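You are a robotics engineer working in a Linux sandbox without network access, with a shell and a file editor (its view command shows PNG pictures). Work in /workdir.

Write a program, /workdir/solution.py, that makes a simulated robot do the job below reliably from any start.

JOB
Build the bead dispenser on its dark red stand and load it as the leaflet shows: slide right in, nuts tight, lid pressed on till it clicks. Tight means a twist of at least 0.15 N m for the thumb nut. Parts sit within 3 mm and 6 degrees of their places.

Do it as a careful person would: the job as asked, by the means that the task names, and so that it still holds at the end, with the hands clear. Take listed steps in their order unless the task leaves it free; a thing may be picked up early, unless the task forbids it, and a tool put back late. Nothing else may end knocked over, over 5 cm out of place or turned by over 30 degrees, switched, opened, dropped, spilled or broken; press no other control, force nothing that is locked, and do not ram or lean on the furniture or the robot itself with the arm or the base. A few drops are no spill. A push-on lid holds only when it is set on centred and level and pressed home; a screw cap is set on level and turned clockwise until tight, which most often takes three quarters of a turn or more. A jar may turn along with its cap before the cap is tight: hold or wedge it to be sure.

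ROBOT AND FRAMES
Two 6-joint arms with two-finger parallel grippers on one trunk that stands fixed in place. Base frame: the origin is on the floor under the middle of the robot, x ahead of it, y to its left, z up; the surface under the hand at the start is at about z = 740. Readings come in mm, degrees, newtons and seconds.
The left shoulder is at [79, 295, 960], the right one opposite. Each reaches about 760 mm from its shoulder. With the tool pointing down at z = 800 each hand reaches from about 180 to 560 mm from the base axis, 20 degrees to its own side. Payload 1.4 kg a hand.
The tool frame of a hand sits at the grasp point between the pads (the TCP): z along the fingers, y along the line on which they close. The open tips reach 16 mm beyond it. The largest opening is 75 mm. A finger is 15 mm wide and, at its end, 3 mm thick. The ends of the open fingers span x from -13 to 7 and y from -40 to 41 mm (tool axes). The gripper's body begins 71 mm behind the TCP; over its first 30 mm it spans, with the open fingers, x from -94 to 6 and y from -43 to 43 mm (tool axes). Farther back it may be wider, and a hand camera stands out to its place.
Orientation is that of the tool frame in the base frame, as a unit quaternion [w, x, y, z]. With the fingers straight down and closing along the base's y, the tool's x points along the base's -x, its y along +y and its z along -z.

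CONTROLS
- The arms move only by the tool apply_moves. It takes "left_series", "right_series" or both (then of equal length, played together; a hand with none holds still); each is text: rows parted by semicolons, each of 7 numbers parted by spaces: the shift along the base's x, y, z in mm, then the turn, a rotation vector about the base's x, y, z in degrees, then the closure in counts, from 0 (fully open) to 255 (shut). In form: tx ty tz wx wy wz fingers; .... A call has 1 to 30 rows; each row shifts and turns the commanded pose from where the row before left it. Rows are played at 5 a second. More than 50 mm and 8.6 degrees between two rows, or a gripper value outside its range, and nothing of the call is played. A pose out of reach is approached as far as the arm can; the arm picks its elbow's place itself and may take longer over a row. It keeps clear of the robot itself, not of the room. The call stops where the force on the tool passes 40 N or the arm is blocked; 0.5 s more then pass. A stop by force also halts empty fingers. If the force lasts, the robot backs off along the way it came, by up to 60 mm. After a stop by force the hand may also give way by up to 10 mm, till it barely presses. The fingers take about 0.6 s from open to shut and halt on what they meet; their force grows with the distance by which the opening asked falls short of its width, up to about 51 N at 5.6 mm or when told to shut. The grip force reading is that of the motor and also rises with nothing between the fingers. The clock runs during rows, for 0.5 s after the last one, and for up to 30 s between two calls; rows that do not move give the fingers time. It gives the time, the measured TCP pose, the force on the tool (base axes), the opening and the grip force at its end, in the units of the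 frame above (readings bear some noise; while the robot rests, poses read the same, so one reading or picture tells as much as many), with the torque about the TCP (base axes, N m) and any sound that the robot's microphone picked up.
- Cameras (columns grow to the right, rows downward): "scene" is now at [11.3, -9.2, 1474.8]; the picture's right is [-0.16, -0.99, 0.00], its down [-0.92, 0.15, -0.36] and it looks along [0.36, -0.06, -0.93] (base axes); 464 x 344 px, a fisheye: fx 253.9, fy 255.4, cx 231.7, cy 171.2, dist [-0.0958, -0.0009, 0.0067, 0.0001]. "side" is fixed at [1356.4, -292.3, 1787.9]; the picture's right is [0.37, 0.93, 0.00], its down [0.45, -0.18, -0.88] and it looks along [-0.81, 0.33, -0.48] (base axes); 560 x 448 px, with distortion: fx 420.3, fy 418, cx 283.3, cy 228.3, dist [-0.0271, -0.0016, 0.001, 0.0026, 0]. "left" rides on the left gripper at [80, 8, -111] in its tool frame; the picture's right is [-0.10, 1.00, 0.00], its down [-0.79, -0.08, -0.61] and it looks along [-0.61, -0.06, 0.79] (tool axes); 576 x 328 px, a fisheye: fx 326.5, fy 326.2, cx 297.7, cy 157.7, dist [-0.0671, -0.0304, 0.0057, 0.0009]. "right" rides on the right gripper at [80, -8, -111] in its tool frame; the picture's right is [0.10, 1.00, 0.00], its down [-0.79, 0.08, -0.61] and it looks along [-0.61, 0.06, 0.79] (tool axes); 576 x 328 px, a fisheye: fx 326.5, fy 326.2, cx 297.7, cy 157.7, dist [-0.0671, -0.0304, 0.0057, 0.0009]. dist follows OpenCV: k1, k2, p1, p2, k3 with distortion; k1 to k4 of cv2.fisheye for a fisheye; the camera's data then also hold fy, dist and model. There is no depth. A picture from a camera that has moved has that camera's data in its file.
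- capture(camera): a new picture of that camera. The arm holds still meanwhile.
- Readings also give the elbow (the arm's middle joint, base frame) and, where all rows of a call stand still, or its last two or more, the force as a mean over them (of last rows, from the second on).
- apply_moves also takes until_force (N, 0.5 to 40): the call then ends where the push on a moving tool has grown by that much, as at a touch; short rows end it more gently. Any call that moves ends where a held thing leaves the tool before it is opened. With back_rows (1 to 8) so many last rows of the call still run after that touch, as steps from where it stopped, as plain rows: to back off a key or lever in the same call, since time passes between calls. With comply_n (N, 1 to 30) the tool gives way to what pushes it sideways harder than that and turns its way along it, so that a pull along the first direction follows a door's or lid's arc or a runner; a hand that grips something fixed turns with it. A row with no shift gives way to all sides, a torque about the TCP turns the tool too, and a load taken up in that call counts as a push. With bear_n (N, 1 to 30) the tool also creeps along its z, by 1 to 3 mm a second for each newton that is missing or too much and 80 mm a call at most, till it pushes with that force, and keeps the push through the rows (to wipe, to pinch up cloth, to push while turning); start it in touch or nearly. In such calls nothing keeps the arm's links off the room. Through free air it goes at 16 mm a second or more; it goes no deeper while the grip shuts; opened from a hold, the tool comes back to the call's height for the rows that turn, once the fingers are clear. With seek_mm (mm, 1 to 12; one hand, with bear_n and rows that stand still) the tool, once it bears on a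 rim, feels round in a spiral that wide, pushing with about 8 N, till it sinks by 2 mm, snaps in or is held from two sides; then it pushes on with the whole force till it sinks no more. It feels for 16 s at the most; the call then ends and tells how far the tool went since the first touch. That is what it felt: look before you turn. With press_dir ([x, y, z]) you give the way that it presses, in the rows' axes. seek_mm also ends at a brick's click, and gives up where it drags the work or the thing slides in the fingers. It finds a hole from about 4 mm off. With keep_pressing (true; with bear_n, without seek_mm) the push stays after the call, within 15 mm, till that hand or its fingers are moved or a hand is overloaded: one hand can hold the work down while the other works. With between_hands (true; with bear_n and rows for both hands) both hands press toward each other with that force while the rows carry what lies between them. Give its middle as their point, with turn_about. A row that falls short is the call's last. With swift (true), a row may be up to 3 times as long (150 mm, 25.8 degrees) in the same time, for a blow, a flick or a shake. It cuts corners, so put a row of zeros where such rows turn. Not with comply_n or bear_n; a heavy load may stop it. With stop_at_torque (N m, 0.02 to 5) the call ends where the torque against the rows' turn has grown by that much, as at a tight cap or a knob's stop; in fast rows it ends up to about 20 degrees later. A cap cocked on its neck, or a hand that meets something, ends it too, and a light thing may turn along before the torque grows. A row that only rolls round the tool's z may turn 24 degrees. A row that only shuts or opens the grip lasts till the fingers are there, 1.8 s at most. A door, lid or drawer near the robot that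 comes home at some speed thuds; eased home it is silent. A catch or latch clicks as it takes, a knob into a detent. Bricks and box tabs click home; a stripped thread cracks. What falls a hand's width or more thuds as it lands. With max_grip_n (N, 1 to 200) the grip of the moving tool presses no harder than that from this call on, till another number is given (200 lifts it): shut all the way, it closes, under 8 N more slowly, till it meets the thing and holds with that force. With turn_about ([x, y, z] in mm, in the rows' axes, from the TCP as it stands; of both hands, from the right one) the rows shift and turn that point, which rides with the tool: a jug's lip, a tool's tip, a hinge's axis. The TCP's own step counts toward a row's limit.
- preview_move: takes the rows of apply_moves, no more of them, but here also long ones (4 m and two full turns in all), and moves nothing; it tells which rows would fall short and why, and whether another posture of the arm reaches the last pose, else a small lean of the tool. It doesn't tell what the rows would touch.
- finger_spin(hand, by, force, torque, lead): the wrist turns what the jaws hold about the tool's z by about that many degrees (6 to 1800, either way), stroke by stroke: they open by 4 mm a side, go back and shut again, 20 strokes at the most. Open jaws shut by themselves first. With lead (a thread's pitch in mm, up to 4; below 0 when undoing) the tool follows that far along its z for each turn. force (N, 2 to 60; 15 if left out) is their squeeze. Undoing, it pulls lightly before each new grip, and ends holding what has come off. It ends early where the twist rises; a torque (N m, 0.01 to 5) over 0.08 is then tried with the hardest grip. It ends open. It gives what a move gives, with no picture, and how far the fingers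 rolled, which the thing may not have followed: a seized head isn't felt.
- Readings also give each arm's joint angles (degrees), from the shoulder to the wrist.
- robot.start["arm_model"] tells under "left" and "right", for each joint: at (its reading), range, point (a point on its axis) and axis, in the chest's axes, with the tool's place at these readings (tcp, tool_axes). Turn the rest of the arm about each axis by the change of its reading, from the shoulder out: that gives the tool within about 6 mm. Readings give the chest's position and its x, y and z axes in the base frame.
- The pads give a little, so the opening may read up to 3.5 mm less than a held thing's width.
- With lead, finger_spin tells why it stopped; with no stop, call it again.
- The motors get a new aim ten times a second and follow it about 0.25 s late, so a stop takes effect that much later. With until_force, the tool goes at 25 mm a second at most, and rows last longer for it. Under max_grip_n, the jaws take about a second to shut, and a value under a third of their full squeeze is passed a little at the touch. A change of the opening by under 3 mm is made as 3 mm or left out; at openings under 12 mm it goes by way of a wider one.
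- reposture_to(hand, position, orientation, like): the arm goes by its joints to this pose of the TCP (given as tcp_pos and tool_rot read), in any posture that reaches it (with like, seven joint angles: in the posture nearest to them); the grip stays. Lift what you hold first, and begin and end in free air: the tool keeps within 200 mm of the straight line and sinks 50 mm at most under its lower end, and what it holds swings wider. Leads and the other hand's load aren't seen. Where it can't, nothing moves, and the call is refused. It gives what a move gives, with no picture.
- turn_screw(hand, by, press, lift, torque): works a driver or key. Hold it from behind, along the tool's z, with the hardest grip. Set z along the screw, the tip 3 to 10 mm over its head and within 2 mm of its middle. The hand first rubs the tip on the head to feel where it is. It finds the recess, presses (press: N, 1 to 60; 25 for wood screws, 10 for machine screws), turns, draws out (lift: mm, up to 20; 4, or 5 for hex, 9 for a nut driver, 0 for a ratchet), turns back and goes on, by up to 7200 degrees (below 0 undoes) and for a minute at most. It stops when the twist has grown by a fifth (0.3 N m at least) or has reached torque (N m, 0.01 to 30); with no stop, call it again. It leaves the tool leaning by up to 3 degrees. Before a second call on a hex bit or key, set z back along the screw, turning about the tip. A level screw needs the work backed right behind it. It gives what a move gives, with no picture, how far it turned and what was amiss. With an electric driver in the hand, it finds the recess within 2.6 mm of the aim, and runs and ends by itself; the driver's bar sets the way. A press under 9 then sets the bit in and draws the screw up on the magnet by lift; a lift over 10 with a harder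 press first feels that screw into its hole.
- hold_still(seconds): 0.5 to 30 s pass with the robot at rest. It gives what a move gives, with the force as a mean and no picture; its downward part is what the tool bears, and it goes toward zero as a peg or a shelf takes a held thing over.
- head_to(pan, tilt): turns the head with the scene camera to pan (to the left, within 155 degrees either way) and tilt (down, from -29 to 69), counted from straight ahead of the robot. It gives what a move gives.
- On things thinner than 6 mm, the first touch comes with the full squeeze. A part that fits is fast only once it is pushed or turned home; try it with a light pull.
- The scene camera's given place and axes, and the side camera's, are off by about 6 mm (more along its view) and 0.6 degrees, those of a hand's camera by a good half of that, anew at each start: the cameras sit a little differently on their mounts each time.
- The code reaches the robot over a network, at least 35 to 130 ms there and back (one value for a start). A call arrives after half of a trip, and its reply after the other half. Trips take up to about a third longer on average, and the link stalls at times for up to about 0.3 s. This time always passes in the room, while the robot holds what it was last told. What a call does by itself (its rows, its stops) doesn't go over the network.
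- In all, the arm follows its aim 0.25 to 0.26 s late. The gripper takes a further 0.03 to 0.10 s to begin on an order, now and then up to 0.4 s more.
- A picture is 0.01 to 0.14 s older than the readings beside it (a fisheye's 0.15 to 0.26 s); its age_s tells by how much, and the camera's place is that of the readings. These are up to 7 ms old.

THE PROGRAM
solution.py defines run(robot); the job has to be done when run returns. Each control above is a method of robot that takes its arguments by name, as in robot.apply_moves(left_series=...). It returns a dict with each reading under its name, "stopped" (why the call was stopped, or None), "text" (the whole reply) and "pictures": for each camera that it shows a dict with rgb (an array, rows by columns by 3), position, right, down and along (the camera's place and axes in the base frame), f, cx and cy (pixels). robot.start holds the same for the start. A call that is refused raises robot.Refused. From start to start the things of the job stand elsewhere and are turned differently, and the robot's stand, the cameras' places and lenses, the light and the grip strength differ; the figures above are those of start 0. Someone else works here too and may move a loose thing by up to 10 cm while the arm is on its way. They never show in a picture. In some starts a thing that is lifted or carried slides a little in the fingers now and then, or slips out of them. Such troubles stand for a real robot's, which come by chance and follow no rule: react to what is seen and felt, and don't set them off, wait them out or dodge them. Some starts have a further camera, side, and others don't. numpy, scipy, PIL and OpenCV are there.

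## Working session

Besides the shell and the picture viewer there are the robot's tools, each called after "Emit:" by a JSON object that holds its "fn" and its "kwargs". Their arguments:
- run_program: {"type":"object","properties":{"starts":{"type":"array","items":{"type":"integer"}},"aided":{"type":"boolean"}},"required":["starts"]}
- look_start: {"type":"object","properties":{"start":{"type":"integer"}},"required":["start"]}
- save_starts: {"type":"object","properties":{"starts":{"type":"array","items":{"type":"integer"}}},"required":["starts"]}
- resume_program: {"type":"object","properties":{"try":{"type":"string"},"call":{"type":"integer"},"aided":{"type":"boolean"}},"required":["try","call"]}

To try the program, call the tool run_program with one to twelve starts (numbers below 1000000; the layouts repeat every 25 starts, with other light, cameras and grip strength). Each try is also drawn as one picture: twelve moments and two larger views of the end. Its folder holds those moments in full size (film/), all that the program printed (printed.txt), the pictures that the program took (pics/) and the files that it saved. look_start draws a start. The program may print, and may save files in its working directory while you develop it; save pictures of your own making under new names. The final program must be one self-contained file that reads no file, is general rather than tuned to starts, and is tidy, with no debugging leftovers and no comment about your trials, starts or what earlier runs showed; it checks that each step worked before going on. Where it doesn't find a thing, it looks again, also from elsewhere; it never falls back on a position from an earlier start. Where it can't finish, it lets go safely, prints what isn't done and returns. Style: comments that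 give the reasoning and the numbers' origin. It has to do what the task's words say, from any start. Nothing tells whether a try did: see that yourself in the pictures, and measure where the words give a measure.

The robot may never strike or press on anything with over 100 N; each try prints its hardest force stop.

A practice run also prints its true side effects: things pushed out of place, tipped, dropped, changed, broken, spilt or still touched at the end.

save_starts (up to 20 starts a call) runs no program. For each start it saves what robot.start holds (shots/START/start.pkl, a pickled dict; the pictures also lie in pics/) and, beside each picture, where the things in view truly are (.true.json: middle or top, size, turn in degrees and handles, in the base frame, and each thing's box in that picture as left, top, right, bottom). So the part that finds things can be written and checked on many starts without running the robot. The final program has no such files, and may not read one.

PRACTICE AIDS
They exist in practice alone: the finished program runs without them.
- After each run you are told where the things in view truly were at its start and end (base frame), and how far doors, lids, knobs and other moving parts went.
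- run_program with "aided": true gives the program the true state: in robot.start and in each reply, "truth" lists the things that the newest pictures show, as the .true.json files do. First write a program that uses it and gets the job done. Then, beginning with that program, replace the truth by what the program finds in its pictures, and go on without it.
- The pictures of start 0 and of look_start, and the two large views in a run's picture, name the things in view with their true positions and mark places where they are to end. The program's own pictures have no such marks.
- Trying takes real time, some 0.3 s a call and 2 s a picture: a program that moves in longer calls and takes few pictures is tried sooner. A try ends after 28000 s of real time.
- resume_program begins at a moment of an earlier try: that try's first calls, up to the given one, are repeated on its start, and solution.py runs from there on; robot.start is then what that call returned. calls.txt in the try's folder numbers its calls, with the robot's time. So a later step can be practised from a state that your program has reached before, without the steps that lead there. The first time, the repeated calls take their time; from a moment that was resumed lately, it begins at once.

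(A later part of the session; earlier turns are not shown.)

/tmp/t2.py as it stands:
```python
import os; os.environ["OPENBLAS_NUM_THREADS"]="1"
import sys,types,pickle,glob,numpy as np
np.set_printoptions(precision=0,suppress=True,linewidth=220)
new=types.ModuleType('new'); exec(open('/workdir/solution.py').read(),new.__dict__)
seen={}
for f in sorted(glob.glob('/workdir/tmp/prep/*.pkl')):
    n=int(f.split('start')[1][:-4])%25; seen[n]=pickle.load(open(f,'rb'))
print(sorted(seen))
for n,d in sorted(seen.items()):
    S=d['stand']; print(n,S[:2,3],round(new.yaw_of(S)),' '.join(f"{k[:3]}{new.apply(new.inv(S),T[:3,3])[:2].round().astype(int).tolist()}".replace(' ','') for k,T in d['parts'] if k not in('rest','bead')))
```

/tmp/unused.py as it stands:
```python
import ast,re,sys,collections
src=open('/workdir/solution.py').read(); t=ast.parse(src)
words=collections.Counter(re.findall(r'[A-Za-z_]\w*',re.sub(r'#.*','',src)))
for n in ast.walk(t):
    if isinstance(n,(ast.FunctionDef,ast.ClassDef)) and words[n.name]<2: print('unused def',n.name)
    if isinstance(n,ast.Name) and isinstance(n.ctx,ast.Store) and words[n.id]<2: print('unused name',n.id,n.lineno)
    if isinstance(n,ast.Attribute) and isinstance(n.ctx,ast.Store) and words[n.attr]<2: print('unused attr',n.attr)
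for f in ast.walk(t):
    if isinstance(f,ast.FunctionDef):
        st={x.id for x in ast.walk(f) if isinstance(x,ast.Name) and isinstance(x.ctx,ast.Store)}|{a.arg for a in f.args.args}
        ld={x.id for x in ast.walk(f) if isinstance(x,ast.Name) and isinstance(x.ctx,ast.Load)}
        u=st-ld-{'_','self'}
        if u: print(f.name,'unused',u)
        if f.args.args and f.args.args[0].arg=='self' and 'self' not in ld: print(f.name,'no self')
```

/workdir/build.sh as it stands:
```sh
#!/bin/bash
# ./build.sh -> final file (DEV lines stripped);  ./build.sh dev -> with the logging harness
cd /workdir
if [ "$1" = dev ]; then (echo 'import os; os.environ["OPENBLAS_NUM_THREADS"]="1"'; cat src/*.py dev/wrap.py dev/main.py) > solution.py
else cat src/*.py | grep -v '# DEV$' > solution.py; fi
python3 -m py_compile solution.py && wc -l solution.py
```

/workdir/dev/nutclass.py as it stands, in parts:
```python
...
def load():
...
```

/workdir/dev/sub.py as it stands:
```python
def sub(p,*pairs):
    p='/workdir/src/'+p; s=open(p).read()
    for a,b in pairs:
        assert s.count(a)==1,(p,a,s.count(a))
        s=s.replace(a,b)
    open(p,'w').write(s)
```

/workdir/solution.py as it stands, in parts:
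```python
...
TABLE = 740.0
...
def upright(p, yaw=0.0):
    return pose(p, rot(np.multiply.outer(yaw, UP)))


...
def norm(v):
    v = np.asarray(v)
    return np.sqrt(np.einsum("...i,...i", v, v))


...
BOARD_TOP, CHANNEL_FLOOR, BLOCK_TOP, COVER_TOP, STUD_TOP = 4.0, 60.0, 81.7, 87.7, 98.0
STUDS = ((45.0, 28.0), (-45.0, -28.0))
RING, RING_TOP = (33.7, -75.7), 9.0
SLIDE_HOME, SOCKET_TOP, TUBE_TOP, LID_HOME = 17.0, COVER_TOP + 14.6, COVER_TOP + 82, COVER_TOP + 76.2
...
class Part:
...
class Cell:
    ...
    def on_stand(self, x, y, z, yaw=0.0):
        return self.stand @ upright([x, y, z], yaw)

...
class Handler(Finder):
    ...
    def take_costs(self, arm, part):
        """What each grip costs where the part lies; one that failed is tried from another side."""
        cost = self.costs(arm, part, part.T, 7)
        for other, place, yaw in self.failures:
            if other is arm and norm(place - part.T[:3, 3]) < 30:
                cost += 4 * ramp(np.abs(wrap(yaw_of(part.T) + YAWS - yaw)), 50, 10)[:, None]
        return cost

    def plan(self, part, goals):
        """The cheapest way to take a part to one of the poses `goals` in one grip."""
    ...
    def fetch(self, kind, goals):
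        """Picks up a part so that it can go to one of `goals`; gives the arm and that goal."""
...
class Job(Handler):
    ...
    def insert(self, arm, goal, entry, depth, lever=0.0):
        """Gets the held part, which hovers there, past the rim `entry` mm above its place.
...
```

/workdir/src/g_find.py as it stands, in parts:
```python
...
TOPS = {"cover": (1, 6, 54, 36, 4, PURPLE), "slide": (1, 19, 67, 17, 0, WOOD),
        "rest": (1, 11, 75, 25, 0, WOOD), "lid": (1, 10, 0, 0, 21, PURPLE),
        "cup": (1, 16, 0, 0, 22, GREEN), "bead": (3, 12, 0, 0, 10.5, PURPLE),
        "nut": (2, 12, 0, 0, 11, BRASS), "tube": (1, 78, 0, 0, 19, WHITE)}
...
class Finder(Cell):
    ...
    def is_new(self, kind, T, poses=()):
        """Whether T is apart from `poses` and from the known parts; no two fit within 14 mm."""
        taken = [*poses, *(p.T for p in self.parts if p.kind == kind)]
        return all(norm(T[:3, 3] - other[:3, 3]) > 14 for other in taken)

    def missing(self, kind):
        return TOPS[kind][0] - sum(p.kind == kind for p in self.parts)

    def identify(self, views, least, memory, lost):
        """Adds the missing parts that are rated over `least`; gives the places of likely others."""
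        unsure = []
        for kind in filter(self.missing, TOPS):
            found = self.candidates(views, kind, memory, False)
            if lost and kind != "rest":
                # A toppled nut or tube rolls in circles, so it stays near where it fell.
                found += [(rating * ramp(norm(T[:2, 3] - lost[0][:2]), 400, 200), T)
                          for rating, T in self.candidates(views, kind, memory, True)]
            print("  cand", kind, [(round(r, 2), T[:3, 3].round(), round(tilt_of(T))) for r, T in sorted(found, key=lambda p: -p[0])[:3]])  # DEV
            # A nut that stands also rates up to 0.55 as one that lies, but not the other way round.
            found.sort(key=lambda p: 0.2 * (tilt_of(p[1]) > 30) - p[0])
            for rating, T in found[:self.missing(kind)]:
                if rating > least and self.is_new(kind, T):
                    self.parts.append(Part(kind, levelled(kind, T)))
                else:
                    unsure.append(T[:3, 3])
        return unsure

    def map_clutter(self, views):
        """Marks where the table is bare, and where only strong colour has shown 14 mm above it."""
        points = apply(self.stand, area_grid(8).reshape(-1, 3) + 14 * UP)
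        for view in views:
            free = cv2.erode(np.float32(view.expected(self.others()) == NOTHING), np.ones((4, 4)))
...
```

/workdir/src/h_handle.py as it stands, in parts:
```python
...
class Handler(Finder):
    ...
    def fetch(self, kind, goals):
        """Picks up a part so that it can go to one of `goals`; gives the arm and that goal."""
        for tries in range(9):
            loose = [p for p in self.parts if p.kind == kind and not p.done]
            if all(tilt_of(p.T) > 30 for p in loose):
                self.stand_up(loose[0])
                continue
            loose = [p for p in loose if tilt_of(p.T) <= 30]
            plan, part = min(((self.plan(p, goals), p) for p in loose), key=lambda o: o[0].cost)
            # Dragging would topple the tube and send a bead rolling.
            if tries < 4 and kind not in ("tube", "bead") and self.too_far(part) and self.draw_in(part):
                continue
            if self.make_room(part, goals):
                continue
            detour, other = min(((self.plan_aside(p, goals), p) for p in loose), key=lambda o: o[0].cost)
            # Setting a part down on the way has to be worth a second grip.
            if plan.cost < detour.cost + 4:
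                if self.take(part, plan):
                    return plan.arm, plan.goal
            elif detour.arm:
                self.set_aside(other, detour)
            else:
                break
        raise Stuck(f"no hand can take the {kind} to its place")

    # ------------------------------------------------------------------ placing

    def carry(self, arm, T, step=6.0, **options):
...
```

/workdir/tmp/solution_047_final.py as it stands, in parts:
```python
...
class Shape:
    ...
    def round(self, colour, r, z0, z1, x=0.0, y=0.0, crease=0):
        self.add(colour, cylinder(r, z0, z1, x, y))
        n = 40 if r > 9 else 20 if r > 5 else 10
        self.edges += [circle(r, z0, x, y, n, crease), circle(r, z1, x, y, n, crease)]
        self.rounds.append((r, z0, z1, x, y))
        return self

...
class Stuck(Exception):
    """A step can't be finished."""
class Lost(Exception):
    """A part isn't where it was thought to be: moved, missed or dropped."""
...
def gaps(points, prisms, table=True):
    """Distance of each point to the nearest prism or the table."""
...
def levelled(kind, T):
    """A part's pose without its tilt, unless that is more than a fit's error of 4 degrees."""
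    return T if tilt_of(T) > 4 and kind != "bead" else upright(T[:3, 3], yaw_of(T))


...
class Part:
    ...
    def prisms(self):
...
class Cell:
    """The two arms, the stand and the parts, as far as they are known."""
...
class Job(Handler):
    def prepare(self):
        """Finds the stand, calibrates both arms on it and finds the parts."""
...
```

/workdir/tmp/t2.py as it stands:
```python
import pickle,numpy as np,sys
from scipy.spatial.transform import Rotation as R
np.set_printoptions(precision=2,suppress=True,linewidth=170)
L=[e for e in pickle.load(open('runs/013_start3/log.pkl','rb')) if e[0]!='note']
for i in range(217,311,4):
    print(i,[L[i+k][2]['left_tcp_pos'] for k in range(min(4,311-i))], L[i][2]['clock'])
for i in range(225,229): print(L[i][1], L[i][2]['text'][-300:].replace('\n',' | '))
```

```bash
cd /workdir && cat dev/farlid.py; cat dev/main.py; cat dev/wrap.py | head -80; cat src/d_arm.py
```

```text
def _farlid(robot):
    job=Job(robot); job.prepare()
    def tru(kind):
        robot.capture(camera='scene'); r=robot.hold_still(seconds=.5)
        return [(t['centre'],t['tilt']) for t in r['truth'] if KIND.get(t['name'])==kind]
    for kind in ('lid','cup','cover','nut','slide'):
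        for n in range(2):
            part=max((p for p in job.parts if p.kind==kind),key=lambda p:min(radius(s,p.T[:3,3]) for s in SIDE))
            r=min(radius(s,part.T[:3,3]) for s in SIDE)
            if r<570: break
            for a in job.arms.values(): job.park(a)
            print('STEP',kind,round(r),job.too_far(part),tru(kind))
            try:
                ok=job.draw_in(part)
                for a in job.arms.values(): job.park(a)
                print('AFTER',ok,tru(kind)); break
            except Lost as e:
                print('Lost',e); job.look_again(e.part)
_run=_farlid

KIND={'dispenser slide':'slide','dispenser cover':'cover','dispenser tube':'tube','catch cup':'cup','gumball bead':'bead','thumb nut':'nut','dispenser lid':'lid','bead rest':'rest'}
HH={'nut':7,'tube':41,'lid':6.5,'cup':9.3,'cover':10.4,'slide':18.5,'bead':9.7}
def _true_error(c,part):
    """believed minus true in the stand frame (needs the stand's true place from tmp/true_stands.json), then true tilt"""
    R=c.robot
    if not R.truth: return ''
    import json
    TS=json.load(open('/workdir/tmp/true_stands.json'))
    t=min(TS,key=lambda t:norm(np.subtract(t[:2],c.stand[:2,3])))
    if norm(np.subtract(t[:2],c.stand[:2,3]))>22: return ''
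    S=upright([*t[:2],TABLE],t[2]); P=apply(inv(c.stand)@part.T,[0,0,HH[part.kind]])
    L=[(P-apply(inv(S),t['centre']),t['tilt']) for t in R.truth if KIND.get(t['name'])==part.kind]
    if not L: return ''
    e,tilt=min(L,key=lambda e:norm(e[0])); return f'TRUE {e.round(1)} tilt {tilt}'
Handler.true_error=_true_error
_run=run
def run(robot):
    import contextlib,sys
    cv2.setNumThreads(1)
    if type(robot).__name__!='Fake':
        import resource; resource.setrlimit(resource.RLIMIT_DATA,(1500<<20,1500<<20))
    if type(robot).__name__!='Fake' and robot.start['clock']>0:
        pics={k:robot.capture(camera=k)['pictures'][k] for k in SIDE}
        class P:
            def __getattr__(s,n,r=robot): return getattr(r,n)
        start=dict(robot.hold_still(seconds=.5),pictures=pics); robot=P(); robot.start=start
    R=Logged(robot)
    import builtins
    globals()['print']=lambda *a,**k: builtins.print(*a,f'#{len(R.log)-1}',**k)
    with open('out.txt','w',buffering=1) as f, contextlib.redirect_stdout(sys.stdout if type(robot).__name__=='Fake' else f):
        try: _run(R)
        except Exception: traceback.print_exc(file=sys.stdout)
        print('cpu',time.process_time())
    R.save()


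# ---- dev harness
import pickle, os, time, traceback
np.set_printoptions(precision=2,suppress=True,linewidth=170)
class Logged:
    def __init__(s,robot,replay=None):
        s._r=robot; s.Refused=robot.Refused; s.start=robot.start; s.log=[('start',{},s._pack(robot.start))]; s.truth=robot.start.get('truth')
    def _pack(s,r):
        r=dict(r)
        if 'pictures' in r:
            r['pictures']={k:dict(p,rgb=cv2.imencode('.png',p['rgb'])[1].tobytes()) for k,p in r['pictures'].items()}
        return r
    def __getattr__(s,name):
        def call(**kw):
            try: r=getattr(s._r,name)(**kw)
            except s.Refused as e:
                s.log.append((name,kw,('refused',str(e)))); print('REFUSED',name,e); raise
            s.log.append((name,kw,s._pack(r)))
            if 'truth' in r: s.truth=r['truth']
            return r
        return call
    def note(s,k,v): s.log.append(('note',k,v))
    def save(s): pickle.dump(s.log,open('log.pkl','wb'))


# ---------------------------------------------------------------------- arms

class Stuck(Exception):
    """A step can't be finished."""


class Lost(Exception):
    """A part isn't where it was thought to be: moved, missed or dropped."""

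    def __init__(self, part, why):
        super().__init__(f"{part.kind}: {why}")
        self.part = part


def between(side, A, B, step, straight=True):
    """Hand poses from A (left out) to B, on a straight line or by the joints.

    They lie at most `step` mm apart, and turn by a degree per 4.5 mm of that. The
    elbow, which races as it straightens, bends by a degree per 3 mm at most.
    """
    d, qa, qb = difference(B, A), joints(side, A), joints(side, B)
    n = 1
    for _ in range(6):
        poses = [nudged(A, d * t) if straight else forward(side, qa + (qb - qa) * t)
                 for t in np.linspace(0, 1, n + 1)]
        steps = np.array([difference(b, a) for a, b in zip(poses, poses[1:])])
        bends = np.abs(np.diff(joints(side, np.array(poses))[:, 2]))
        excess = max(norm(steps[:, :3]).max() / step, norm(steps[:, 3:]).max() / min(8, step / 4.5),
                     3 * bends.max() / step)
        if excess <= 1:
            break
        n = int(np.ceil(n * excess))
    return poses[1:]


def closure_for(opening):
    return int(round(np.clip(255 * (1 - opening / 75), 0, 255)))


class Arm:
    """One arm: what it was told, what it reads and where the hand truly is.

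    The true hand follows from the readings by six joint offsets and a shift of
    the arm's base, which are fitted to sightings of the stand, and by the play
    in the first joint. That leaves about 1 mm; the last picture corrects it.
    """

    # Spread of the offsets (degrees) and of the shift (mm), and the play to either side.
    SPREAD, PLAY = np.array([1.2, 0.6, 0.6, 2, 2, 3, 16, 14, 4]), 0.12
    # The controller keeps these balls around the hand off these prisms, the core of the
    # robot's beam and the feet of its arms; fitted to the answers of preview_move.
    BODY = [(5, 0, 0, 125, 425, 0, 840), (60, 300, 0, 0, 0, 45, 960), (60, -300, 0, 0, 0, 45, 960)]
    GUARD = np.array([(-8, 0, -10, 50), (-55, 0, -45, 92), (-44, 0, -143, 128)])

    def __init__(self, robot, side):
        self.robot, self.side = robot, side
        self.errors, self.sightings = np.zeros(9), []
        self.slop, self.swing = 0.0, None   # the first joint's place in its play, and its reading
        self.take(robot.start)
        self.aim, self.closure = self.read, 0
        self.bias = np.zeros(6)             # added to commands, against friction and sag
        self.local = np.eye(4)              # the last picture's correction
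        self.anchored = False               # whether that comes from the stand
        self.lens = Lens(robot.start["pictures"][side])
        self.nominal = inv(self.read) @ camera_pose(robot.start["pictures"][side])
        self.mount = self.nominal           # the camera's true pose in the hand frame
        self.held = None                    # the part in hand
        self.grasp = np.eye(4)              # its pose there
        self.view = None                    # the last view from this hand

    def take(self, reply, passed=()):
        """Notes a reply's readings; the hand got there through the poses `passed`."""
        w, x, y, z = reply[self.side + "_tool_rot"]
        R = Rotation.from_quat([x, y, z, w]).as_matrix()
        self.read = pose(reply[self.side + "_tcp_pos"], R) @ PINCH
        self.opening = reply[self.side + "_opening"]
        self.reply = reply
        for swing in joints(self.side, np.array([*passed, self.read]))[:, 0]:
            if self.swing is not None:
                self.slop = np.clip(self.slop - 0.5 * (swing - self.swing), -self.PLAY, self.PLAY)
            self.swing = swing

    def angles(self):
        return joints(self.side, self.read) + [self.slop, 0, 0, 0, 0, 0]

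    def model(self, q, errors=None):
        errors = self.errors if errors is None else errors
        return shifted(forward(self.side, q + errors[:6]), errors[6:])

    @property
    def hand(self):
        return self.local @ self.model(self.angles())

    def learn(self, q, hand, fit):
        """Adds a sighting: at the joint angles q, `fit` to the stand put the hand here."""
        # Each counts as good to 1 mm and 0.25 degrees at best, taken at the stand.
        weight = np.linalg.cholesky(np.linalg.inv(fit.cov + np.diag([1, 1, 1, 0.06, 0.06, 0.06]))).T
        self.sightings.append((q, inv(hand) @ fit.T, fit.T, weight))

        def misfits(errors):
            found = [w @ difference(self.model(angles, errors) @ seen, stand)
                     for angles, seen, stand, w in self.sightings]
            return np.concatenate([errors / self.SPREAD] + [e / (1 + e @ e / 16) ** 0.25 for e in found])

        self.errors = least_squares(misfits, self.errors, max_nfev=4).x

    def seen_at(self, hand):
        """Takes the hand's true pose from a picture; a held part goes along."""
        self.local = hand @ inv(self.model(self.angles()))
        if self.held:
            self.held.T = hand @ self.grasp

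    def unbiased(self, T):
        """The reading at which the true hand is at T."""
        T = shifted(inv(self.local) @ T, -self.errors[6:])
        return forward(self.side, joints(self.side, T) - self.errors[:6])

    def slack(self, T):
        """Degrees left to the nearest joint limit at the true hand poses T.

        The elbow is straight at 14 degrees. Within 10 degrees of that, friction
        reads as tens of newtons, so this counts as the limit; and the bend
        counts by a third, as the last degrees add next to no reach. The robot's
        own body is a limit too, with 3 mm of room for a degree.
        """
        T = shifted(T, -self.errors[6:])
        q, room = joints(self.side, T) - self.errors[:6], clearance(T, self.GUARD, self.BODY, table=False)
        to_limits = np.minimum(q - JOINT_LOW, JOINT_HIGH - q).min(-1)
        return np.minimum(to_limits, np.minimum(q[..., 2] - 24, room) / 3)

    def play(self, aims, **options):
        """Plays one row per commanded pose. Returns why it was stopped, or None."""
        for first in range(0, len(aims), 30):
            rows, part = [], aims[first:first + 30]
            for aim in part:
                step = difference(aim @ inv(PINCH), self.aim @ inv(PINCH))
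                rows.append(" ".join(f"{v:.3f}" for v in step) + f" {self.closure}")
                self.aim = aim
            reply = self.robot.apply_moves(**{self.side + "_series": "; ".join(rows)}, **options)
            # A row that falls short is the call's last, too.
            stopped = reply["stopped"] or ("out of reach" if "out of reach" in reply["text"] else "")
            self.take(reply, [T for T in part if not stopped and norm(T[:3, 3] - self.aim[:3, 3]) > 8])
            if stopped:
                # After a stop the command is where the hand has got to.
                self.aim = self.read
            if self.held and ("left the tool" in stopped or self.opening < GRIPS[self.held.kind][1] - 7):
                raise Lost(self.unhand(), "it slipped out of the fingers")
            if stopped:
                return stopped
        return None

    def resync(self, share):
        """Moves the command, as it is remembered, toward the readings.

        The robot's own command shifts where a row falls short, and creeps by
        tenths of a millimetre a call. In free air the hand rests near it.
        """
        self.aim = nudged(self.aim, share * difference(self.read, self.aim))

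    def unhand(self):
        """Notes that the hand is empty, and gives the part that it held."""
        part, part.T = self.held, self.hand @ self.grasp
        self.held, self.grasp, self.bias = None, np.eye(4), np.zeros(6)
        return part

    def go(self, *poses, step=12.0, **options):
        """Moves the true hand through poses on straight lines.

        Sent to full stretch, the arm lurches by centimetres. So every aim
        leaves the elbow bent by 14 degrees, which costs 4 mm of reach.
        """
        aims = [self.aim]
        for T in poses:
            aim = nudged(self.unbiased(T) @ self.grasp, self.bias) @ inv(self.grasp)
            aims += between(self.side, aims[-1], forward(self.side, joints(self.side, aim, 14)), step)
        return self.play(aims[1:], **options)

    def settle(self, T, within=0.6, lever=0.0, tries=6):
        """Corrects until the readings put the hand at T, or gives up. Errors are
        taken at the held part, if any; `lever` is how far from there, in mm, a
        turn about the vertical still matters.

        Friction scatters each stop by about 0.5 mm (1 mm in height), so only a
        part of each error is fed back.
        """
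        for _ in range(tries):
            error = difference(T @ self.grasp, self.hand @ self.grasp)
            across = np.hypot(norm(error[:2]), lever * np.radians(error[5]))
            if across < within and abs(error[2]) < 2 * within:
                return True
            self.bias = np.clip(self.bias + 0.6 * error, -6, 6)
            self.go(T)
        return False

    def jaws(self, opening, **options):
        """Sets the opening and waits for the fingers."""
        self.closure = closure_for(opening)
        return self.play([self.aim] * 2, **options)

    def picture(self):
        """A view from the hand, placed where the hand is thought to be."""
        # A picture is up to 0.26 s old, so the hand rests a little longer first.
        # A stretched arm goes on swinging for another second.
        time.sleep(0.25 + float(ramp(self.angles()[2], 70, 55)))
        picture = self.robot.capture(camera=self.side)["pictures"][self.side]
        self.read = camera_pose(picture) @ inv(self.nominal)
        self.view = View(picture, self.hand @ self.mount, self.hand, self.opening)
        self.seen_at(self.hand)
        return self.view
```

```bash
cd /workdir && cp solution.py tmp/solution_048_final.py && cat > /tmp/t1.py <<'E'
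import sys,pickle,json,glob
sys.path.insert(0,'/workdir/tmp')
from solution_048_final import *
np.set_printoptions(precision=1,suppress=True,linewidth=170)
class R: pass
r=R(); r.start=pickle.load(open(sorted(glob.glob('/workdir/shots/*/start.pkl'))[0],'rb'))
j=Job(r); j.stand=upright([556,229,TABLE],0)
TS=json.load(open('/workdir/tmp/true_stands.json')); t=min(TS,key=lambda t:norm(np.subtract(t[:2],[556,229]))); print(t)
j.stand=upright([*t[:2],TABLE],t[2])
def add(kind,T,done=True):
    p=Part(kind,T); p.done=done; j.parts.append(p); return p
add('slide',j.on_stand(SLIDE_HOME,0,CHANNEL_FLOOR)); add('cover',j.on_stand(0,0,BLOCK_TOP))
for s in STUDS: add('nut',j.on_stand(*s,COVER_TOP))
add('cup',j.on_stand(*RING,BOARD_TOP)); add('tube',j.on_stand(0,0,COVER_TOP))
add('rest',upright([521,51,TABLE],-96),False); add('lid',upright([665,137,TABLE],0),False)
for z in (752,746,740):
    b=add('bead',upright([546,98,z],0),False)
    print(z,[ (a.side,j.take_costs(a,b).min()) for a in j.arms.values()], j.plan(b,[j.on_stand(0,0,TUBE_TOP+2)])[:4])
    j.parts.remove(b)
E
python3 /tmp/t1.py; ./build.sh dev
```

```text
[555, 229.5, -90]
752 [('left', np.float64(3.953210391084892)), ('right', np.float64(6.26256313292356))] (np.float64(7.803691338246549), <solution_048_final.Arm object at 0x7ff6fe483b60>, np.int64(355), np.int64(20))
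746 [('left', np.float64(23.24690686483342)), ('right', np.float64(inf))] (np.float64(27.097387811995077), <solution_048_final.Arm object at 0x7ff6fe483b60>, np.int64(220), np.int64(-35))
740 [('left', np.float64(inf)), ('right', np.float64(inf))] (inf, None, 0, 0)
2415 solution.py
```

Emit:
{"fn": "run_program", "kwargs": {"starts": [201], "aided": true}}

```text
start 201: the program ran to its end; ended at 1131 s after 698 calls; force stops 0; side effects: none; picture: runs/049_start201/film.png
truly, at the start (base frame, mm): dispenser slide middle [447.0, 426.0, 759.0], turned -155.0 degrees; dispenser cover middle [350.0, 213.0, 750.0], turned 173.0 degrees; dispenser tube middle [323.0, 119.0, 781.0], turned 13.0 degrees; catch cup middle [350.0, 33.0, 749.0], turned -7.0 degrees; gumball bead middle [546.0, 98.0, 762.0], turned -117.0 degrees; gumball bead middle [489.0, -46.0, 750.0], turned 75.0 degrees; gumball bead middle [538.0, -101.0, 750.0], turned -156.0 degrees; thumb nut middle [464.0, 340.0, 747.0], turned -29.0 degrees; thumb nut middle [652.0, 282.0, 747.0], turned 95.0 degrees; dispenser lid middle [665.0, 137.0, 746.0], turned 61.0 degrees; bead rest middle [521.0, 51.0, 747.0], turned -96.0 degrees; capsule cup middle [580.0, -175.0, 754.0], turned -90.0 degrees; capsule cup middle [535.0, -248.0, 754.0], turned -90.0 degrees
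truly, at the end (base frame, mm): dispenser slide middle [555.0, 212.0, 819.0], turned -90.0 degrees; dispenser cover middle [556.0, 229.0, 832.0], turned 91.0 degrees; dispenser tube middle [556.0, 229.0, 868.0], turned 89.0 degrees; catch cup middle [480.0, 196.0, 753.0], turned 82.0 degrees; gumball bead middle [556.0, 228.0, 829.0], turned -17.0 degrees; gumball bead middle [554.0, 231.0, 810.0], turned 100.0 degrees; gumball bead middle [556.0, 230.0, 849.0], turned -140.0 degrees; thumb nut middle [583.0, 185.0, 834.0], turned 11.0 degrees; thumb nut middle [527.0, 275.0, 834.0], turned 151.0 degrees; dispenser lid middle [556.0, 229.0, 910.0], turned 92.0 degrees
```

```bash
cd /workdir && grep -n "cand\|TAKE\|STEP\|ROOM\|ASIDE\|Look\|stand" runs/049_start201/out.txt | cut -c1-220 | head -70; diff <(cut -d' ' -f1,2,4 runs/048_start201/calls.txt) <(cut -d' ' -f1,2,4 runs/049_start201/calls.txt) | head -10; head -50 runs/048_start201/calls.txt | tr '\n' ';'; echo; head -50 runs/049_start201/calls.txt | tr '\n' ';'
```

```text
1:stand 0.7633255809326013 (array([548.76, 235.51, 737.76]), np.float64(-90.32810870420536)) #4
4:  cand cover [(np.float64(0.6), array([339., 221., 742.]), 0)] #38
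5:  cand slide [(np.float64(0.77), array([440., 436., 742.]), 0), (np.float64(0.24), array([508.,  61., 741.]), 0), (np.float64(0.21), array([702., 480., 740.]), 0)] #38
6:  cand rest [(np.float64(0.45), array([516.,  58., 738.]), 0), (np.float64(0.32), array([705., 471., 740.]), 0), (np.float64(0.31), array([515.,  92., 740.]), 0)] #38
7:  cand lid [(np.float64(0.61), array([658., 142., 740.]), 0), (np.float64(0.08), array([486., -28., 740.]), 0)] #38
8:  cand cup [(np.float64(0.59), array([340.,  40., 740.]), 0)] #38
9:  cand bead [(np.float64(0.81), array([540., 104., 750.]), 0), (np.float64(0.71), array([530., -99., 740.]), 0), (np.float64(0.7), array([480., -40., 740.]), 0)] #38
10:  cand nut [(np.float64(0.63), array([458., 346., 740.]), 0), (np.float64(0.55), array([646., 287., 739.]), 0), (np.float64(0.2), array([399., 383., 740.]), 0)] #38
11:  cand tube [(np.float64(0.71), array([314., 128., 740.]), 0), (np.float64(0.19), array([451., 154., 739.]), 0), (np.float64(0.16), array([467., 178., 742.]), 0)] #38
12:STEP slide 93.3 #38
13:TAKE slide left 2.4 0 185 [440.23 436.34 741.6 ] #38
42:STEP cover 158.9 #85
43:TAKE cover left 1.2 0 325 [339.42 221.33 742.  ] #85
73:STEP nut 1 207.4 #125
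74:TAKE nut left 7.6 25 5 [458.21 346.14 740.12] #125
164:STEP nut 2 537.8 #306
165:TAKE nut left 15.1 40 35 [646.02 286.82 738.87] #306
249:STEP catch cup 846.0 #472
250:TAKE cup left 6.0 30 355 [339.52  40.36 739.92] #472
252:Looking again for the cup: it isn't where it was #476
253:  cand cup [(np.float64(0.7), array([420., -21., 741.]), 0)] #480
254:TAKE cup left 6.0 30 5 [419.56 -21.41 740.96] #480
281:STEP tube 905.3 #525
282:TAKE tube left 5.0 20 5 [314.37 128.   740.4 ] #525
312:STEP bead 1 953.7 #568
313:TAKE bead left 6.2 25 30 [480.28 -40.1  739.78] #568
330:STEP bead 2 994.8 #601
331:TAKE bead left 7.0 0 310 [539.93 104.16 750.3 ] #601
348:STEP bead 3 1043.4 #636
349:TAKE bead left 8.1 40 50 [529.54 -99.44 739.81] #636
362:STEP count of the beads 1076.4 #658
364:STEP lid 1080.5 #660
365:TAKE lid left 11.9 40 110 [657.88 142.44 740.22] #660
5,7c5,7
< 5 14.8 apply_moves
< 6 15.2 capture
< 7 17.7 apply_moves
---
> 5 14.9 apply_moves
> 6 15.3 capture
> 7 17.8 apply_moves
10,11c10,11
< 10 22.0 capture
1 3.2 s apply_moves;2 8.3 s apply_moves;3 9.9 s head_to;4 10.4 s capture;5 14.8 s apply_moves;6 15.2 s capture;7 17.7 s apply_moves;8 18.1 s capture;9 21.6 s apply_moves;10 22.0 s capture;11 26.6 s apply_moves;12 33.3 s apply_moves;13 34.3 s apply_moves;14 35.7 s capture;15 37.8 s apply_moves;16 38.6 s capture;17 41.3 s apply_moves;18 42.4 s capture;19 49.9 s apply_moves;20 51.3 s apply_moves;21 55.0 s apply_moves;22 55.4 s capture;23 58.5 s apply_moves;24 58.9 s capture;25 63.0 s apply_moves;26 64.4 s capture;27 66.6 s apply_moves;28 67.0 s capture;29 69.7 s apply_moves;30 71.1 s capture;31 76.1 s apply_moves;32 81.2 s apply_moves;33 81.7 s capture;34 86.8 s apply_moves;35 89.9 s apply_moves;36 91.4 s capture;37 93.5 s apply_moves;38 93.9 s capture;39 115.7 s apply_moves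;40 117.2 s capture;41 123.1 s apply_moves;42 128.9 s apply_moves;43 129.5 s capture;44 136.8 s apply_moves;45 139.9 s apply_moves;46 140.3 s capture;47 141.6 s apply_moves;48 142.0 s capture;49 143.1 s apply_moves;50 143.9 s apply_moves;
1 3.2 s apply_moves;2 8.3 s apply_moves;3 9.9 s head_to;4 10.4 s capture;5 14.9 s apply_moves;6 15.3 s capture;7 17.8 s apply_moves;8 18.1 s capture;9 21.6 s apply_moves;10 22.1 s capture;11 26.5 s apply_moves;12 33.3 s apply_moves;13 34.3 s apply_moves;14 35.7 s capture;15 37.8 s apply_moves;16 38.6 s capture;17 41.3 s apply_moves;18 42.4 s capture;19 49.7 s apply_moves;20 51.1 s apply_moves;21 54.8 s apply_moves;22 55.2 s capture;23 58.3 s apply_moves;24 58.8 s capture;25 62.9 s apply_moves;26 64.3 s capture;27 66.4 s apply_moves;28 66.8 s capture;29 69.6 s apply_moves;30 71.0 s capture;31 76.0 s apply_moves;32 81.1 s apply_moves;33 81.6 s capture;34 86.7 s apply_moves;35 89.8 s apply_moves;36 91.2 s capture;37 93.3 s apply_moves;38 93.7 s capture;39 110.6 s apply_moves;40 111.0 s capture;41 112.3 s apply_moves;42 112.7 s capture;43 113.8 s apply_moves;44 114.7 s apply_moves;45 115.1 s capture;46 116.3 s apply_moves;47 117.8 s apply_moves;48 118.3 s capture;49 121.8 s apply_moves;50 122.6 s capture;
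```

```bash
cd /workdir && ls runs/048_start201/pics | grep png | head -40 | tr '\n' ' '; cat runs/048_start201/pics/$(ls runs/048_start201/pics | grep json | sed -n 10p); cat dev/replay.py; cat src/c_vision.py | head -120
```

```text
000_left.png 000_right.png 000_scene.png 000_side.png 005_scene.png 007_left.png 010_left.png 012_left.png 018_right.png 020_right.png 023_right.png 029_left.png 031_left.png 034_left.png 036_left.png 039_left.png 044_right.png 048_left.png 051_left.png 054_left.png 058_right.png 062_left.png 064_left.png 070_left.png 073_left.png 076_left.png 078_left.png 085_left.png 091_left.png 100_left.png 104_left.png 112_left.png 115_left.png 117_left.png 119_left.png 122_left.png 125_left.png 127_left.png 133_left.png 140_left.png {"position": [418.6, -126.2, 1022.1], "right": [-0.9729, 0.2258, -0.0485], "down": [0.0423, 0.3808, 0.9237], "along": [0.227, 0.8967, -0.38], "f": 326.5, "cx": 297.7, "cy": 157.7, "fy": 326.2, "dist": [-0.0671, -0.0304, 0.0057, 0.0009], "model": "fisheye", "age_s": 0.16}import os; os.environ["OPENBLAS_NUM_THREADS"]="1"
"""replay.py RUN [--src FILE] : re-runs a logged try offline; collects views with their fits in VIEWS."""
import sys,pickle,types,io,contextlib,os,numpy as np,cv2
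np.set_printoptions(precision=2,suppress=True,linewidth=170)
def unpack(r):
    r=dict(r)
    if 'pictures' in r: r['pictures']={k:dict(p,rgb=cv2.imdecode(np.frombuffer(p['rgb'],np.uint8),1)) for k,p in r['pictures'].items()}
    return r
class End(BaseException): pass
class Fake:
    class Refused(Exception): pass
    def __init__(s,log): s.L=[e for e in log if e[0]!='note']; s.start=unpack(s.L[0][2]); s.i=0
    def __getattr__(s,name):
        def call(**kw):
            s.i+=1
            if s.i>=len(s.L): raise End('log ends')
            n,k,r=s.L[s.i]
            if n!=name: raise End(f'diverged at call {s.i}: {name} vs {n}')
            if isinstance(r,tuple): raise s.Refused(r[1])
            return unpack(r)
        return call
def replay(run,src=None,quiet=True,upto=None):
    m=types.ModuleType('sol'); exec(compile(open(src or run+'/solution.py').read(),'sol','exec'),m.__dict__)
    fake=Fake(pickle.load(open(run+'/log.pkl','rb')))
    if upto: fake.L=fake.L[:upto+1]
    m.time=types.SimpleNamespace(sleep=lambda t:0,time=__import__('time').time,process_time=__import__('time').process_time)
    rec={}; init=m.View.__init__; fit=m.View.fit; cur=[None]
    def init2(s,picture,*a,**k): init(s,picture,*a,**k); s.call=fake.i; rec[fake.i]=dict(picture=picture,fits=[],T=s.T,hand=s.hand,opening=s.opening)
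    def fit2(s,shape,T0,doubt,others=(),*a,**k):
        f=fit(s,shape,T0,doubt,others,*a,**k); rec[s.call]['fits'].append((shape,T0,f,list(others),s.T,s.hand)); return f
    m.View.__init__=init2; m.View.fit=fit2; cwd=os.getcwd(); os.chdir('/tmp')
    try:
        with contextlib.redirect_stdout(io.StringIO() if quiet else sys.stdout): m.run(fake)
    except End as e: print(e)
    os.chdir(cwd); m.View.__init__=init; m.View.fit=fit
    return m,rec,fake
def overlay(m,r,call,s=1.5,minscore=0.0):
    v=m.View(r['picture'],r['T'],r['hand'],r['opening']); im=cv2.resize(r['picture']['rgb'][...,::-1],None,fx=s,fy=s,interpolation=cv2.INTER_CUBIC).copy()
    last={}
    for e in r['fits']:
        k=(id(e[0]),tuple(np.round(e[2].T[:2,3]/25))) if e[0].ball or len(e[0].solids)<4 else id(e[0])
        if k not in last or e[2].score*e[2].count**.5>=.95*last[k][2].score*last[k][2].count**.5: last[k]=e
    txt=str(call)
    for n,(shape,T0,f,others,T,hand) in enumerate(last.values()):
        if f.score<minscore: continue
        v.T,v.hand=T,hand; E,_=v.visible_edges(shape,f.T,getattr(v,'blockers',getattr(v,'surroundings',0))(others)); col=[(0,255,0),(255,255,0),(0,0,255),(255,0,255),(0,160,255)][n%5]
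        if len(E):
            for u in v.in_picture(E,f.T)[0]: cv2.circle(im,tuple(np.round((u+.5)*s-.5).astype(int)),1,col,-1)
        txt+=f' | {f.score:.2f}/{f.count}'
    if r['hand'] is not None: im=cv2.rotate(im,cv2.ROTATE_180).copy()
    cv2.putText(im,txt,(3,14),0,.45,(0,0,0),3);cv2.putText(im,txt,(3,14),0,.45,(0,255,255),1); return im
def grid(ims,cols,out='/workdir/tmp/m.png'):
    h=max(i.shape[0] for i in ims);w=max(i.shape[1] for i in ims);rows=(len(ims)+cols-1)//cols
    M=np.zeros((rows*h,cols*w,3),np.uint8)
    for k,i in enumerate(ims): r,c=divmod(k,cols);M[r*h:r*h+i.shape[0],c*w:c*w+i.shape[1]]=i
    cv2.imwrite(out,M)
if __name__=='__main__':
    # replay.py run scale cols idx,idx,... (indices into the list of pictures; a:b ranges)
    T=sys.argv[4].split(","); m,rec,f=replay(sys.argv[1],upto=max(int(t[1:]) for t in T)+1 if all(t[0]=="c" for t in T) else None); calls=sorted(rec); pick=[]
    for t in sys.argv[4].split(','):
        if ':' in t: a,b=t.split(':'); pick+=calls[int(a) if a else None:int(b) if b else None]
        elif t[0]=='c': pick.append(int(t[1:]))
        else: pick.append(calls[int(t)])
    grid([overlay(m,rec[c],c,float(sys.argv[2])) for c in pick],int(sys.argv[3]))


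# -------------------------------------------------------------------- vision

def first_hits(rays, solids):
    """Which solid each unit ray from the origin meets first (-1: none), and how far off."""
    planes = np.float32(solids.swapaxes(0, 1))
    slope = (planes[..., :3].reshape(-1, 3) @ np.float32(rays.T)).reshape(*planes.shape[:2], -1)
    t = -planes[..., 3:] / (slope + 1e-12)
    enter = (t * (slope < 0)).max(0)
    distance = np.where(enter < np.where(slope < 0, np.inf, t).min(0), enter, np.inf)
    nearest = distance.min(0)
    return np.where(np.isfinite(nearest), distance.argmin(0), -1), nearest


def sample(image, uv, how=cv2.INTER_LINEAR):
    uv = uv.astype(np.float32)
    return cv2.remap(image, uv[..., 0], uv[..., 1], how, borderMode=cv2.BORDER_REPLICATE)


class Lens:
    """The fisheye model of the head and hand cameras, in camera axes."""

    def __init__(self, picture):
        self.f = np.array([picture["f"], picture.get("fy", picture["f"])])
        self.centre = np.array([picture["cx"], picture["cy"]])
        self.k = np.r_[np.asarray(picture.get("dist", [0] * 4), float)[3::-1], 1.0]
        self.size = np.array(picture["rgb"].shape[1::-1])

    def project(self, points):
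        r = np.maximum(norm(points[..., :2]), 1e-9)
        angle = np.minimum(np.arctan2(r, points[..., 2]), 1.25)
        scale = angle * np.polyval(self.k, angle ** 2) / r
        return self.centre + self.f * points[..., :2] * scale[..., None]

    def rays(self, uv):
        xy = (uv - self.centre) / self.f
        angle = d = np.maximum(norm(xy), 1e-9)
        for _ in range(10):
            angle = np.minimum(d / np.polyval(self.k, angle ** 2), 1.3)
        return np.concatenate([xy * (np.sin(angle) / d)[..., None], np.cos(angle)[..., None]], -1)

    def coarse_rays(self):
        return self.rays(np.stack(np.meshgrid(*[np.arange(0.0, n, 4) for n in self.size]), -1))

    def shows(self, points, border=4):
        # Beyond 58 degrees off the axis the lens is dark and smeared.
        uv = self.project(points)
        return (((uv > border) & (uv < self.size - 1 - border)).all(-1)
                & (points[..., 2] > np.cos(np.radians(58)) * norm(points)))


def camera_pose(picture):
    u, _, v = np.linalg.svd(np.array([picture["right"], picture["down"], picture["along"]]).T)
    return pose(picture["position"], u @ v)


class Fit:
    """A fitted pose, the share of the outline that was found, and its covariance."""

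    def __init__(self, T, score=0.0, count=0, cov=None):
        self.T, self.score, self.count, self.cov = T, score, count, cov


class View:
    """One picture, with its camera's pose and the solids that block its sight."""

    # Brightness, red against green and blue against yellow. Colour counts for
    # more than brightness, so that shadows make weaker edges than things do.
    MIX = np.array([[0.33, 0.33, 0.33], [0.9, -0.9, 0], [-0.45, -0.45, 0.9]], np.float32)

    def __init__(self, picture, T, hand=None, opening=0.0):
        self.lens, self.T, self.hand, self.opening = Lens(picture), T, hand, opening
        self.rgb = cv2.GaussianBlur(picture["rgb"].astype(np.float32) / 255, (0, 0), 0.6)
        self.mixed = self.rgb @ self.MIX.T
        hue, saturation, value = cv2.split(cv2.cvtColor(self.rgb, cv2.COLOR_RGB2HSV))
        self.vivid = saturation * value / (value + 0.04)

        def tint(middle, half, pale, full):
            return ramp(np.abs(wrap(hue - middle)), half + 10, half) * ramp(self.vivid, pale, full)

        # How much each pixel looks like each colour. Hues hold under any light;
        # glare only makes things paler. White and clear things have no map.
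        self.looks = np.zeros((HAND + 1,) + hue.shape, np.float32)
        self.looks[RED] = tint(351, 13, 0.2, 0.42)
        self.looks[WOOD] = tint(38, 16, 0.12, 0.32)
        self.looks[BRASS] = tint(42, 12, 0.3, 0.5)
        self.looks[PURPLE] = tint(278, 24, 0.08, 0.26)
        # The catch cup's green has a hue near 150, that of the capsule cups near 130.
        self.looks[GREEN] = tint(150, 30, 0.2, 0.42) * ramp(hue, 122, 146)
        self.looks[DARK] = -np.log(self.mixed[..., 0] + 0.05) / 0.8

    def move_to(self, T):
        """Takes T as the camera's pose; the hand goes along."""
        if self.hand is not None:
            self.hand = T @ inv(self.T) @ self.hand
        self.T = T

    def surroundings(self, others=()):
        """Solids in camera axes, and colours, of the hand and of (shape, pose) pairs."""
        solids, colours = [np.zeros((0, FACETS + 2, 4))], []
        if self.hand is not None:
            solids.append(hand_solids(self.opening) @ inv(self.hand) @ self.T)
            colours += [HAND] * len(solids[-1])
        for shape, T in others:
            local = inv(T) @ self.T
            _, own, own_colours = shape.seen_from(local[:3, 3])
            solids.append(own @ local)
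            colours += own_colours
        return np.concatenate(solids), colours

    def scene(self, shape, T, around):
        """A shape's edges (own frame); all solids (camera axes), its own first;
        their colours, with that of the void at the end; and which are its own."""
        local = inv(T) @ self.T
        edges, solids, colours = shape.seen_from(local[:3, 3])
        own = np.arange(len(colours) + len(around[1]) + 1) < len(colours)
        colours = np.array(colours + around[1] + [NOTHING])
        return edges, np.concatenate([solids @ local, around[0]]), colours, own
```

```bash
cd /workdir && cat > dev/offline_prep.py <<'E'
"""offline_prep.py RUN : runs prepare() of the current src on the pictures that a final-build run saved."""
import os; os.environ["OPENBLAS_NUM_THREADS"]="1"
import sys,glob,json,types,pickle,cv2,numpy as np
np.set_printoptions(precision=1,suppress=True,linewidth=170)
run=sys.argv[1]
m=types.ModuleType('sol'); exec(compile(''.join(open(f).read() for f in sorted(glob.glob('/workdir/src/*.py'))),'sol','exec'),m.__dict__)
m.time=types.SimpleNamespace(sleep=lambda t:0)
def load(f):
    p=json.load(open(f[:-4]+'.json')); p['rgb']=cv2.imread(f)[...,::-1].copy(); return p
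files=[f for f in sorted(glob.glob(run+'/pics/*.png')) if '/000_' not in f]
class R:
    Refused=Exception
    start=pickle.load(open(sys.argv[2],'rb'))[0][2]
    def head_to(s,**k): pass
    def capture(s,camera):
        f=files.pop(0); assert camera in f,(camera,f); return {'pictures':{camera:load(f)}}
R.start=dict(R.start,pictures={k:load(f'{run}/pics/000_{k}.png') for k in ('left','right')})
def travel(self,arm,goal): arm.opening=75*(1-arm.closure/255); return True
m.Cell.travel=travel; m.Cell.park=lambda s,a:0
j=m.Job(R()); j.prepare()
for p in j.parts: print(p.kind,p.T[:3,3], round(j.plan(p,[j.on_stand(0,0,m.TUBE_TOP+2)]).cost,1) if p.kind=='bead' else '')
E
python3 dev/offline_prep.py runs/048_start201 runs/049_start201/log.pkl | cut -c1-200
```

```text
stand 0.7424438518101645 (array([548.2, 235.4, 737.9]), np.float64(-90.34687987054613))
left mount [ 4.   0.2  0.7 -0.1 -0.  -0. ] off [ 0.3 -0.1  0.2  1.1 -1.1 -3.2 -1.3  9.2 -0.4]
right mount [ 5.  -0.9 -5.9 -0.  -0.  -0. ] off [  0.1  -0.   -0.   -2.3  -0.6   0.1 -15.2   1.3  -2. ]
  cand cover [(np.float64(0.61), array([338., 220., 742.]), 0)]
  cand slide [(np.float64(0.78), array([439., 436., 742.]), 0), (np.float64(0.24), array([502.,  51., 740.]), 0), (np.float64(0.21), array([700., 400., 740.]), 0)]
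  cand rest [(np.float64(0.44), array([515.,  58., 738.]), 0), (np.float64(0.33), array([704., 470., 740.]), 0), (np.float64(0.32), array([514.,  92., 740.]), 0)]
  cand lid [(np.float64(0.6), array([657., 142., 740.]), 0)]
  cand cup [(np.float64(0.61), array([338.,  39., 740.]), 0)]
  cand bead [(np.float64(0.83), array([543., 104., 741.]), 0), (np.float64(0.75), array([528., -97., 740.]), 0), (np.float64(0.68), array([480., -40., 740.]), 0)]
  cand nut [(np.float64(0.64), array([458., 344., 743.]), 0), (np.float64(0.54), array([644., 287., 740.]), 0), (np.float64(0.2), array([392., 390., 739.]), 0)]
  cand tube [(np.float64(0.7), array([311., 127., 741.]), 0), (np.float64(0.19), array([451., 154., 739.]), 0), (np.float64(0.17), array([467., 176., 744.]), 0)]
  cand rest [(np.float64(0.55), array([515.,  53., 739.]), 0), (np.float64(0.38), array([511.,  17., 739.]), 0), (np.float64(0.36), array([518.,  82., 739.]), 0)]
cover [338.5 220.  742.2] 
slide [439.1 436.  741.6] 
lid [657.2 142.4 740.2] 
cup [338.3  38.7 740.2] 
bead [542.6 103.9 740.7] inf
bead [528.3 -97.2 739.8] 7.1
bead [480.4 -39.7 739.9] 5.7
nut [457.5 343.6 742.6] 
nut [644.2 287.1 740.1] 
tube [311.  126.8 741.2] 
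rest [514.7  52.9 739.1] 
```

```bash
cd /workdir/dev && cat > /tmp/e.py <<'E'
from sub import sub
sub('g_find.py',
('''                if rating > least and self.is_new(kind, T):
                    self.parts.append(Part(kind, levelled(kind, T)))
                else:
                    unsure.append(T[:3, 3])
        return unsure
''','''                if rating > least and self.is_new(kind, T):
                    self.parts.append(Part(kind, levelled(kind, T)))
                else:
                    unsure.append(T[:3, 3])
            if kind == "rest" and not self.missing(kind):
                # A bead on it has so far been taken to lie on the table, so it is located anew.
                self.forget_near(self.parts[-1], ("bead",))
                memory.clear()
        return unsure
'''),
('''    def identify(self, views, least, memory, lost):
''','''    def forget_near(self, part, kinds):
        """Forgets the loose things of these kinds that lie on a part or within 25 mm of it."""
        for other in [p for p in self.parts if p is not part and p.kind in kinds and not p.done]:
            pairs = (part, other), (other, part)
            if any(gaps(a.T[:3, 3] * [1, 1, 0], b.prisms(), table=False) < 25 for a, b in pairs):
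                self.parts.remove(other)

    def identify(self, views, least, memory, lost):
'''))
sub('h_handle.py',
('''            else:
                break
        raise Stuck(f"no hand can take the {kind} to its place")
''','''            else:
                # The part, or what hems it in, may have been located wrongly.
                self.forget_near(part, TOPS)
                raise Lost(part, "no hand can take it from where it seems to be")
        raise Stuck(f"no hand can take the {kind} to its place")
'''))
E
PYTHONPATH=. python3 /tmp/e.py; cd ..; python3 dev/offline_prep.py runs/048_start201 runs/049_start201/log.pkl | cut -c1-200 | tail -14; grep -n "def forget_near" -A8 src/g_find.py
```

```text
  cand tube [(np.float64(0.7), array([311., 127., 741.]), 0), (np.float64(0.19), array([451., 154., 739.]), 0), (np.float64(0.17), array([467., 176., 744.]), 0)]
  cand rest [(np.float64(0.55), array([515.,  53., 739.]), 0), (np.float64(0.38), array([511.,  17., 739.]), 0), (np.float64(0.36), array([518.,  82., 739.]), 0)]
  cand bead [(np.float64(0.79), array([539., 104., 751.]), 0), (np.float64(0.76), array([481., -45., 740.]), 0)]
cover [338.5 220.  742.2] 
slide [439.1 436.  741.6] 
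lid [657.2 142.4 740.2] 
cup [338.3  38.7 740.2] 
bead [528.3 -97.2 739.8] 7.2
nut [457.5 343.6 742.6] 
nut [644.2 287.1 740.1] 
tube [311.  126.8 741.2] 
rest [514.7  52.9 739.1] 
bead [538.9 104.3 751.3] 5.9
bead [480.8 -45.4 739.9] 5.4
174:    def forget_near(self, part, kinds):
175-        """Forgets the loose things of these kinds that lie on a part or within 25 mm of it."""
176-        for other in [p for p in self.parts if p is not part and p.kind in kinds and not p.done]:
177-            pairs = (part, other), (other, part)
178-            if any(gaps(a.T[:3, 3] * [1, 1, 0], b.prisms(), table=False) < 25 for a, b in pairs):
179-                self.parts.remove(other)
180-
181-    def identify(self, views, least, memory, lost):
182-        """Adds the missing parts that are rated over `least`; gives the places of likely others."""
```

```bash
cd /workdir && ./build.sh && awk 'length>110' solution.py | head; python3 /tmp/unused.py; cp solution.py tmp/solution_050_final.py; sed -e 's/solution_048_final/solution_050_final/' /tmp/t1.py | sed '/^for z in/,$d' > /tmp/t2.py; cat >> /tmp/t2.py <<'E'
b=add('bead',upright([546,98,740],0),False)
try: j.fetch('bead',[j.on_stand(0,0,TUBE_TOP+2)])
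except Lost as e: print('Lost',e,[p.kind for p in j.parts])
E
time python3 /tmp/t2.py
```

```text
2338 solution.py
unused def run
balls no self
measure_mount no self
carry no self
let_go no self
feel_around no self
[555, 229.5, -90]
Lost bead: no hand can take it from where it seems to be ['slide', 'cover', 'nut', 'nut', 'cup', 'tube', 'bead', 'lid']
/workdir/tmp/solution_050_final.py:1594: RuntimeWarning: overflow encountered in multiply
  room = 8 * cv2.distanceTransform(uncluttered, cv2.DIST_L2, 3).ravel()

real	0m0.562s
user	0m0.685s
sys	0m0.052s
```

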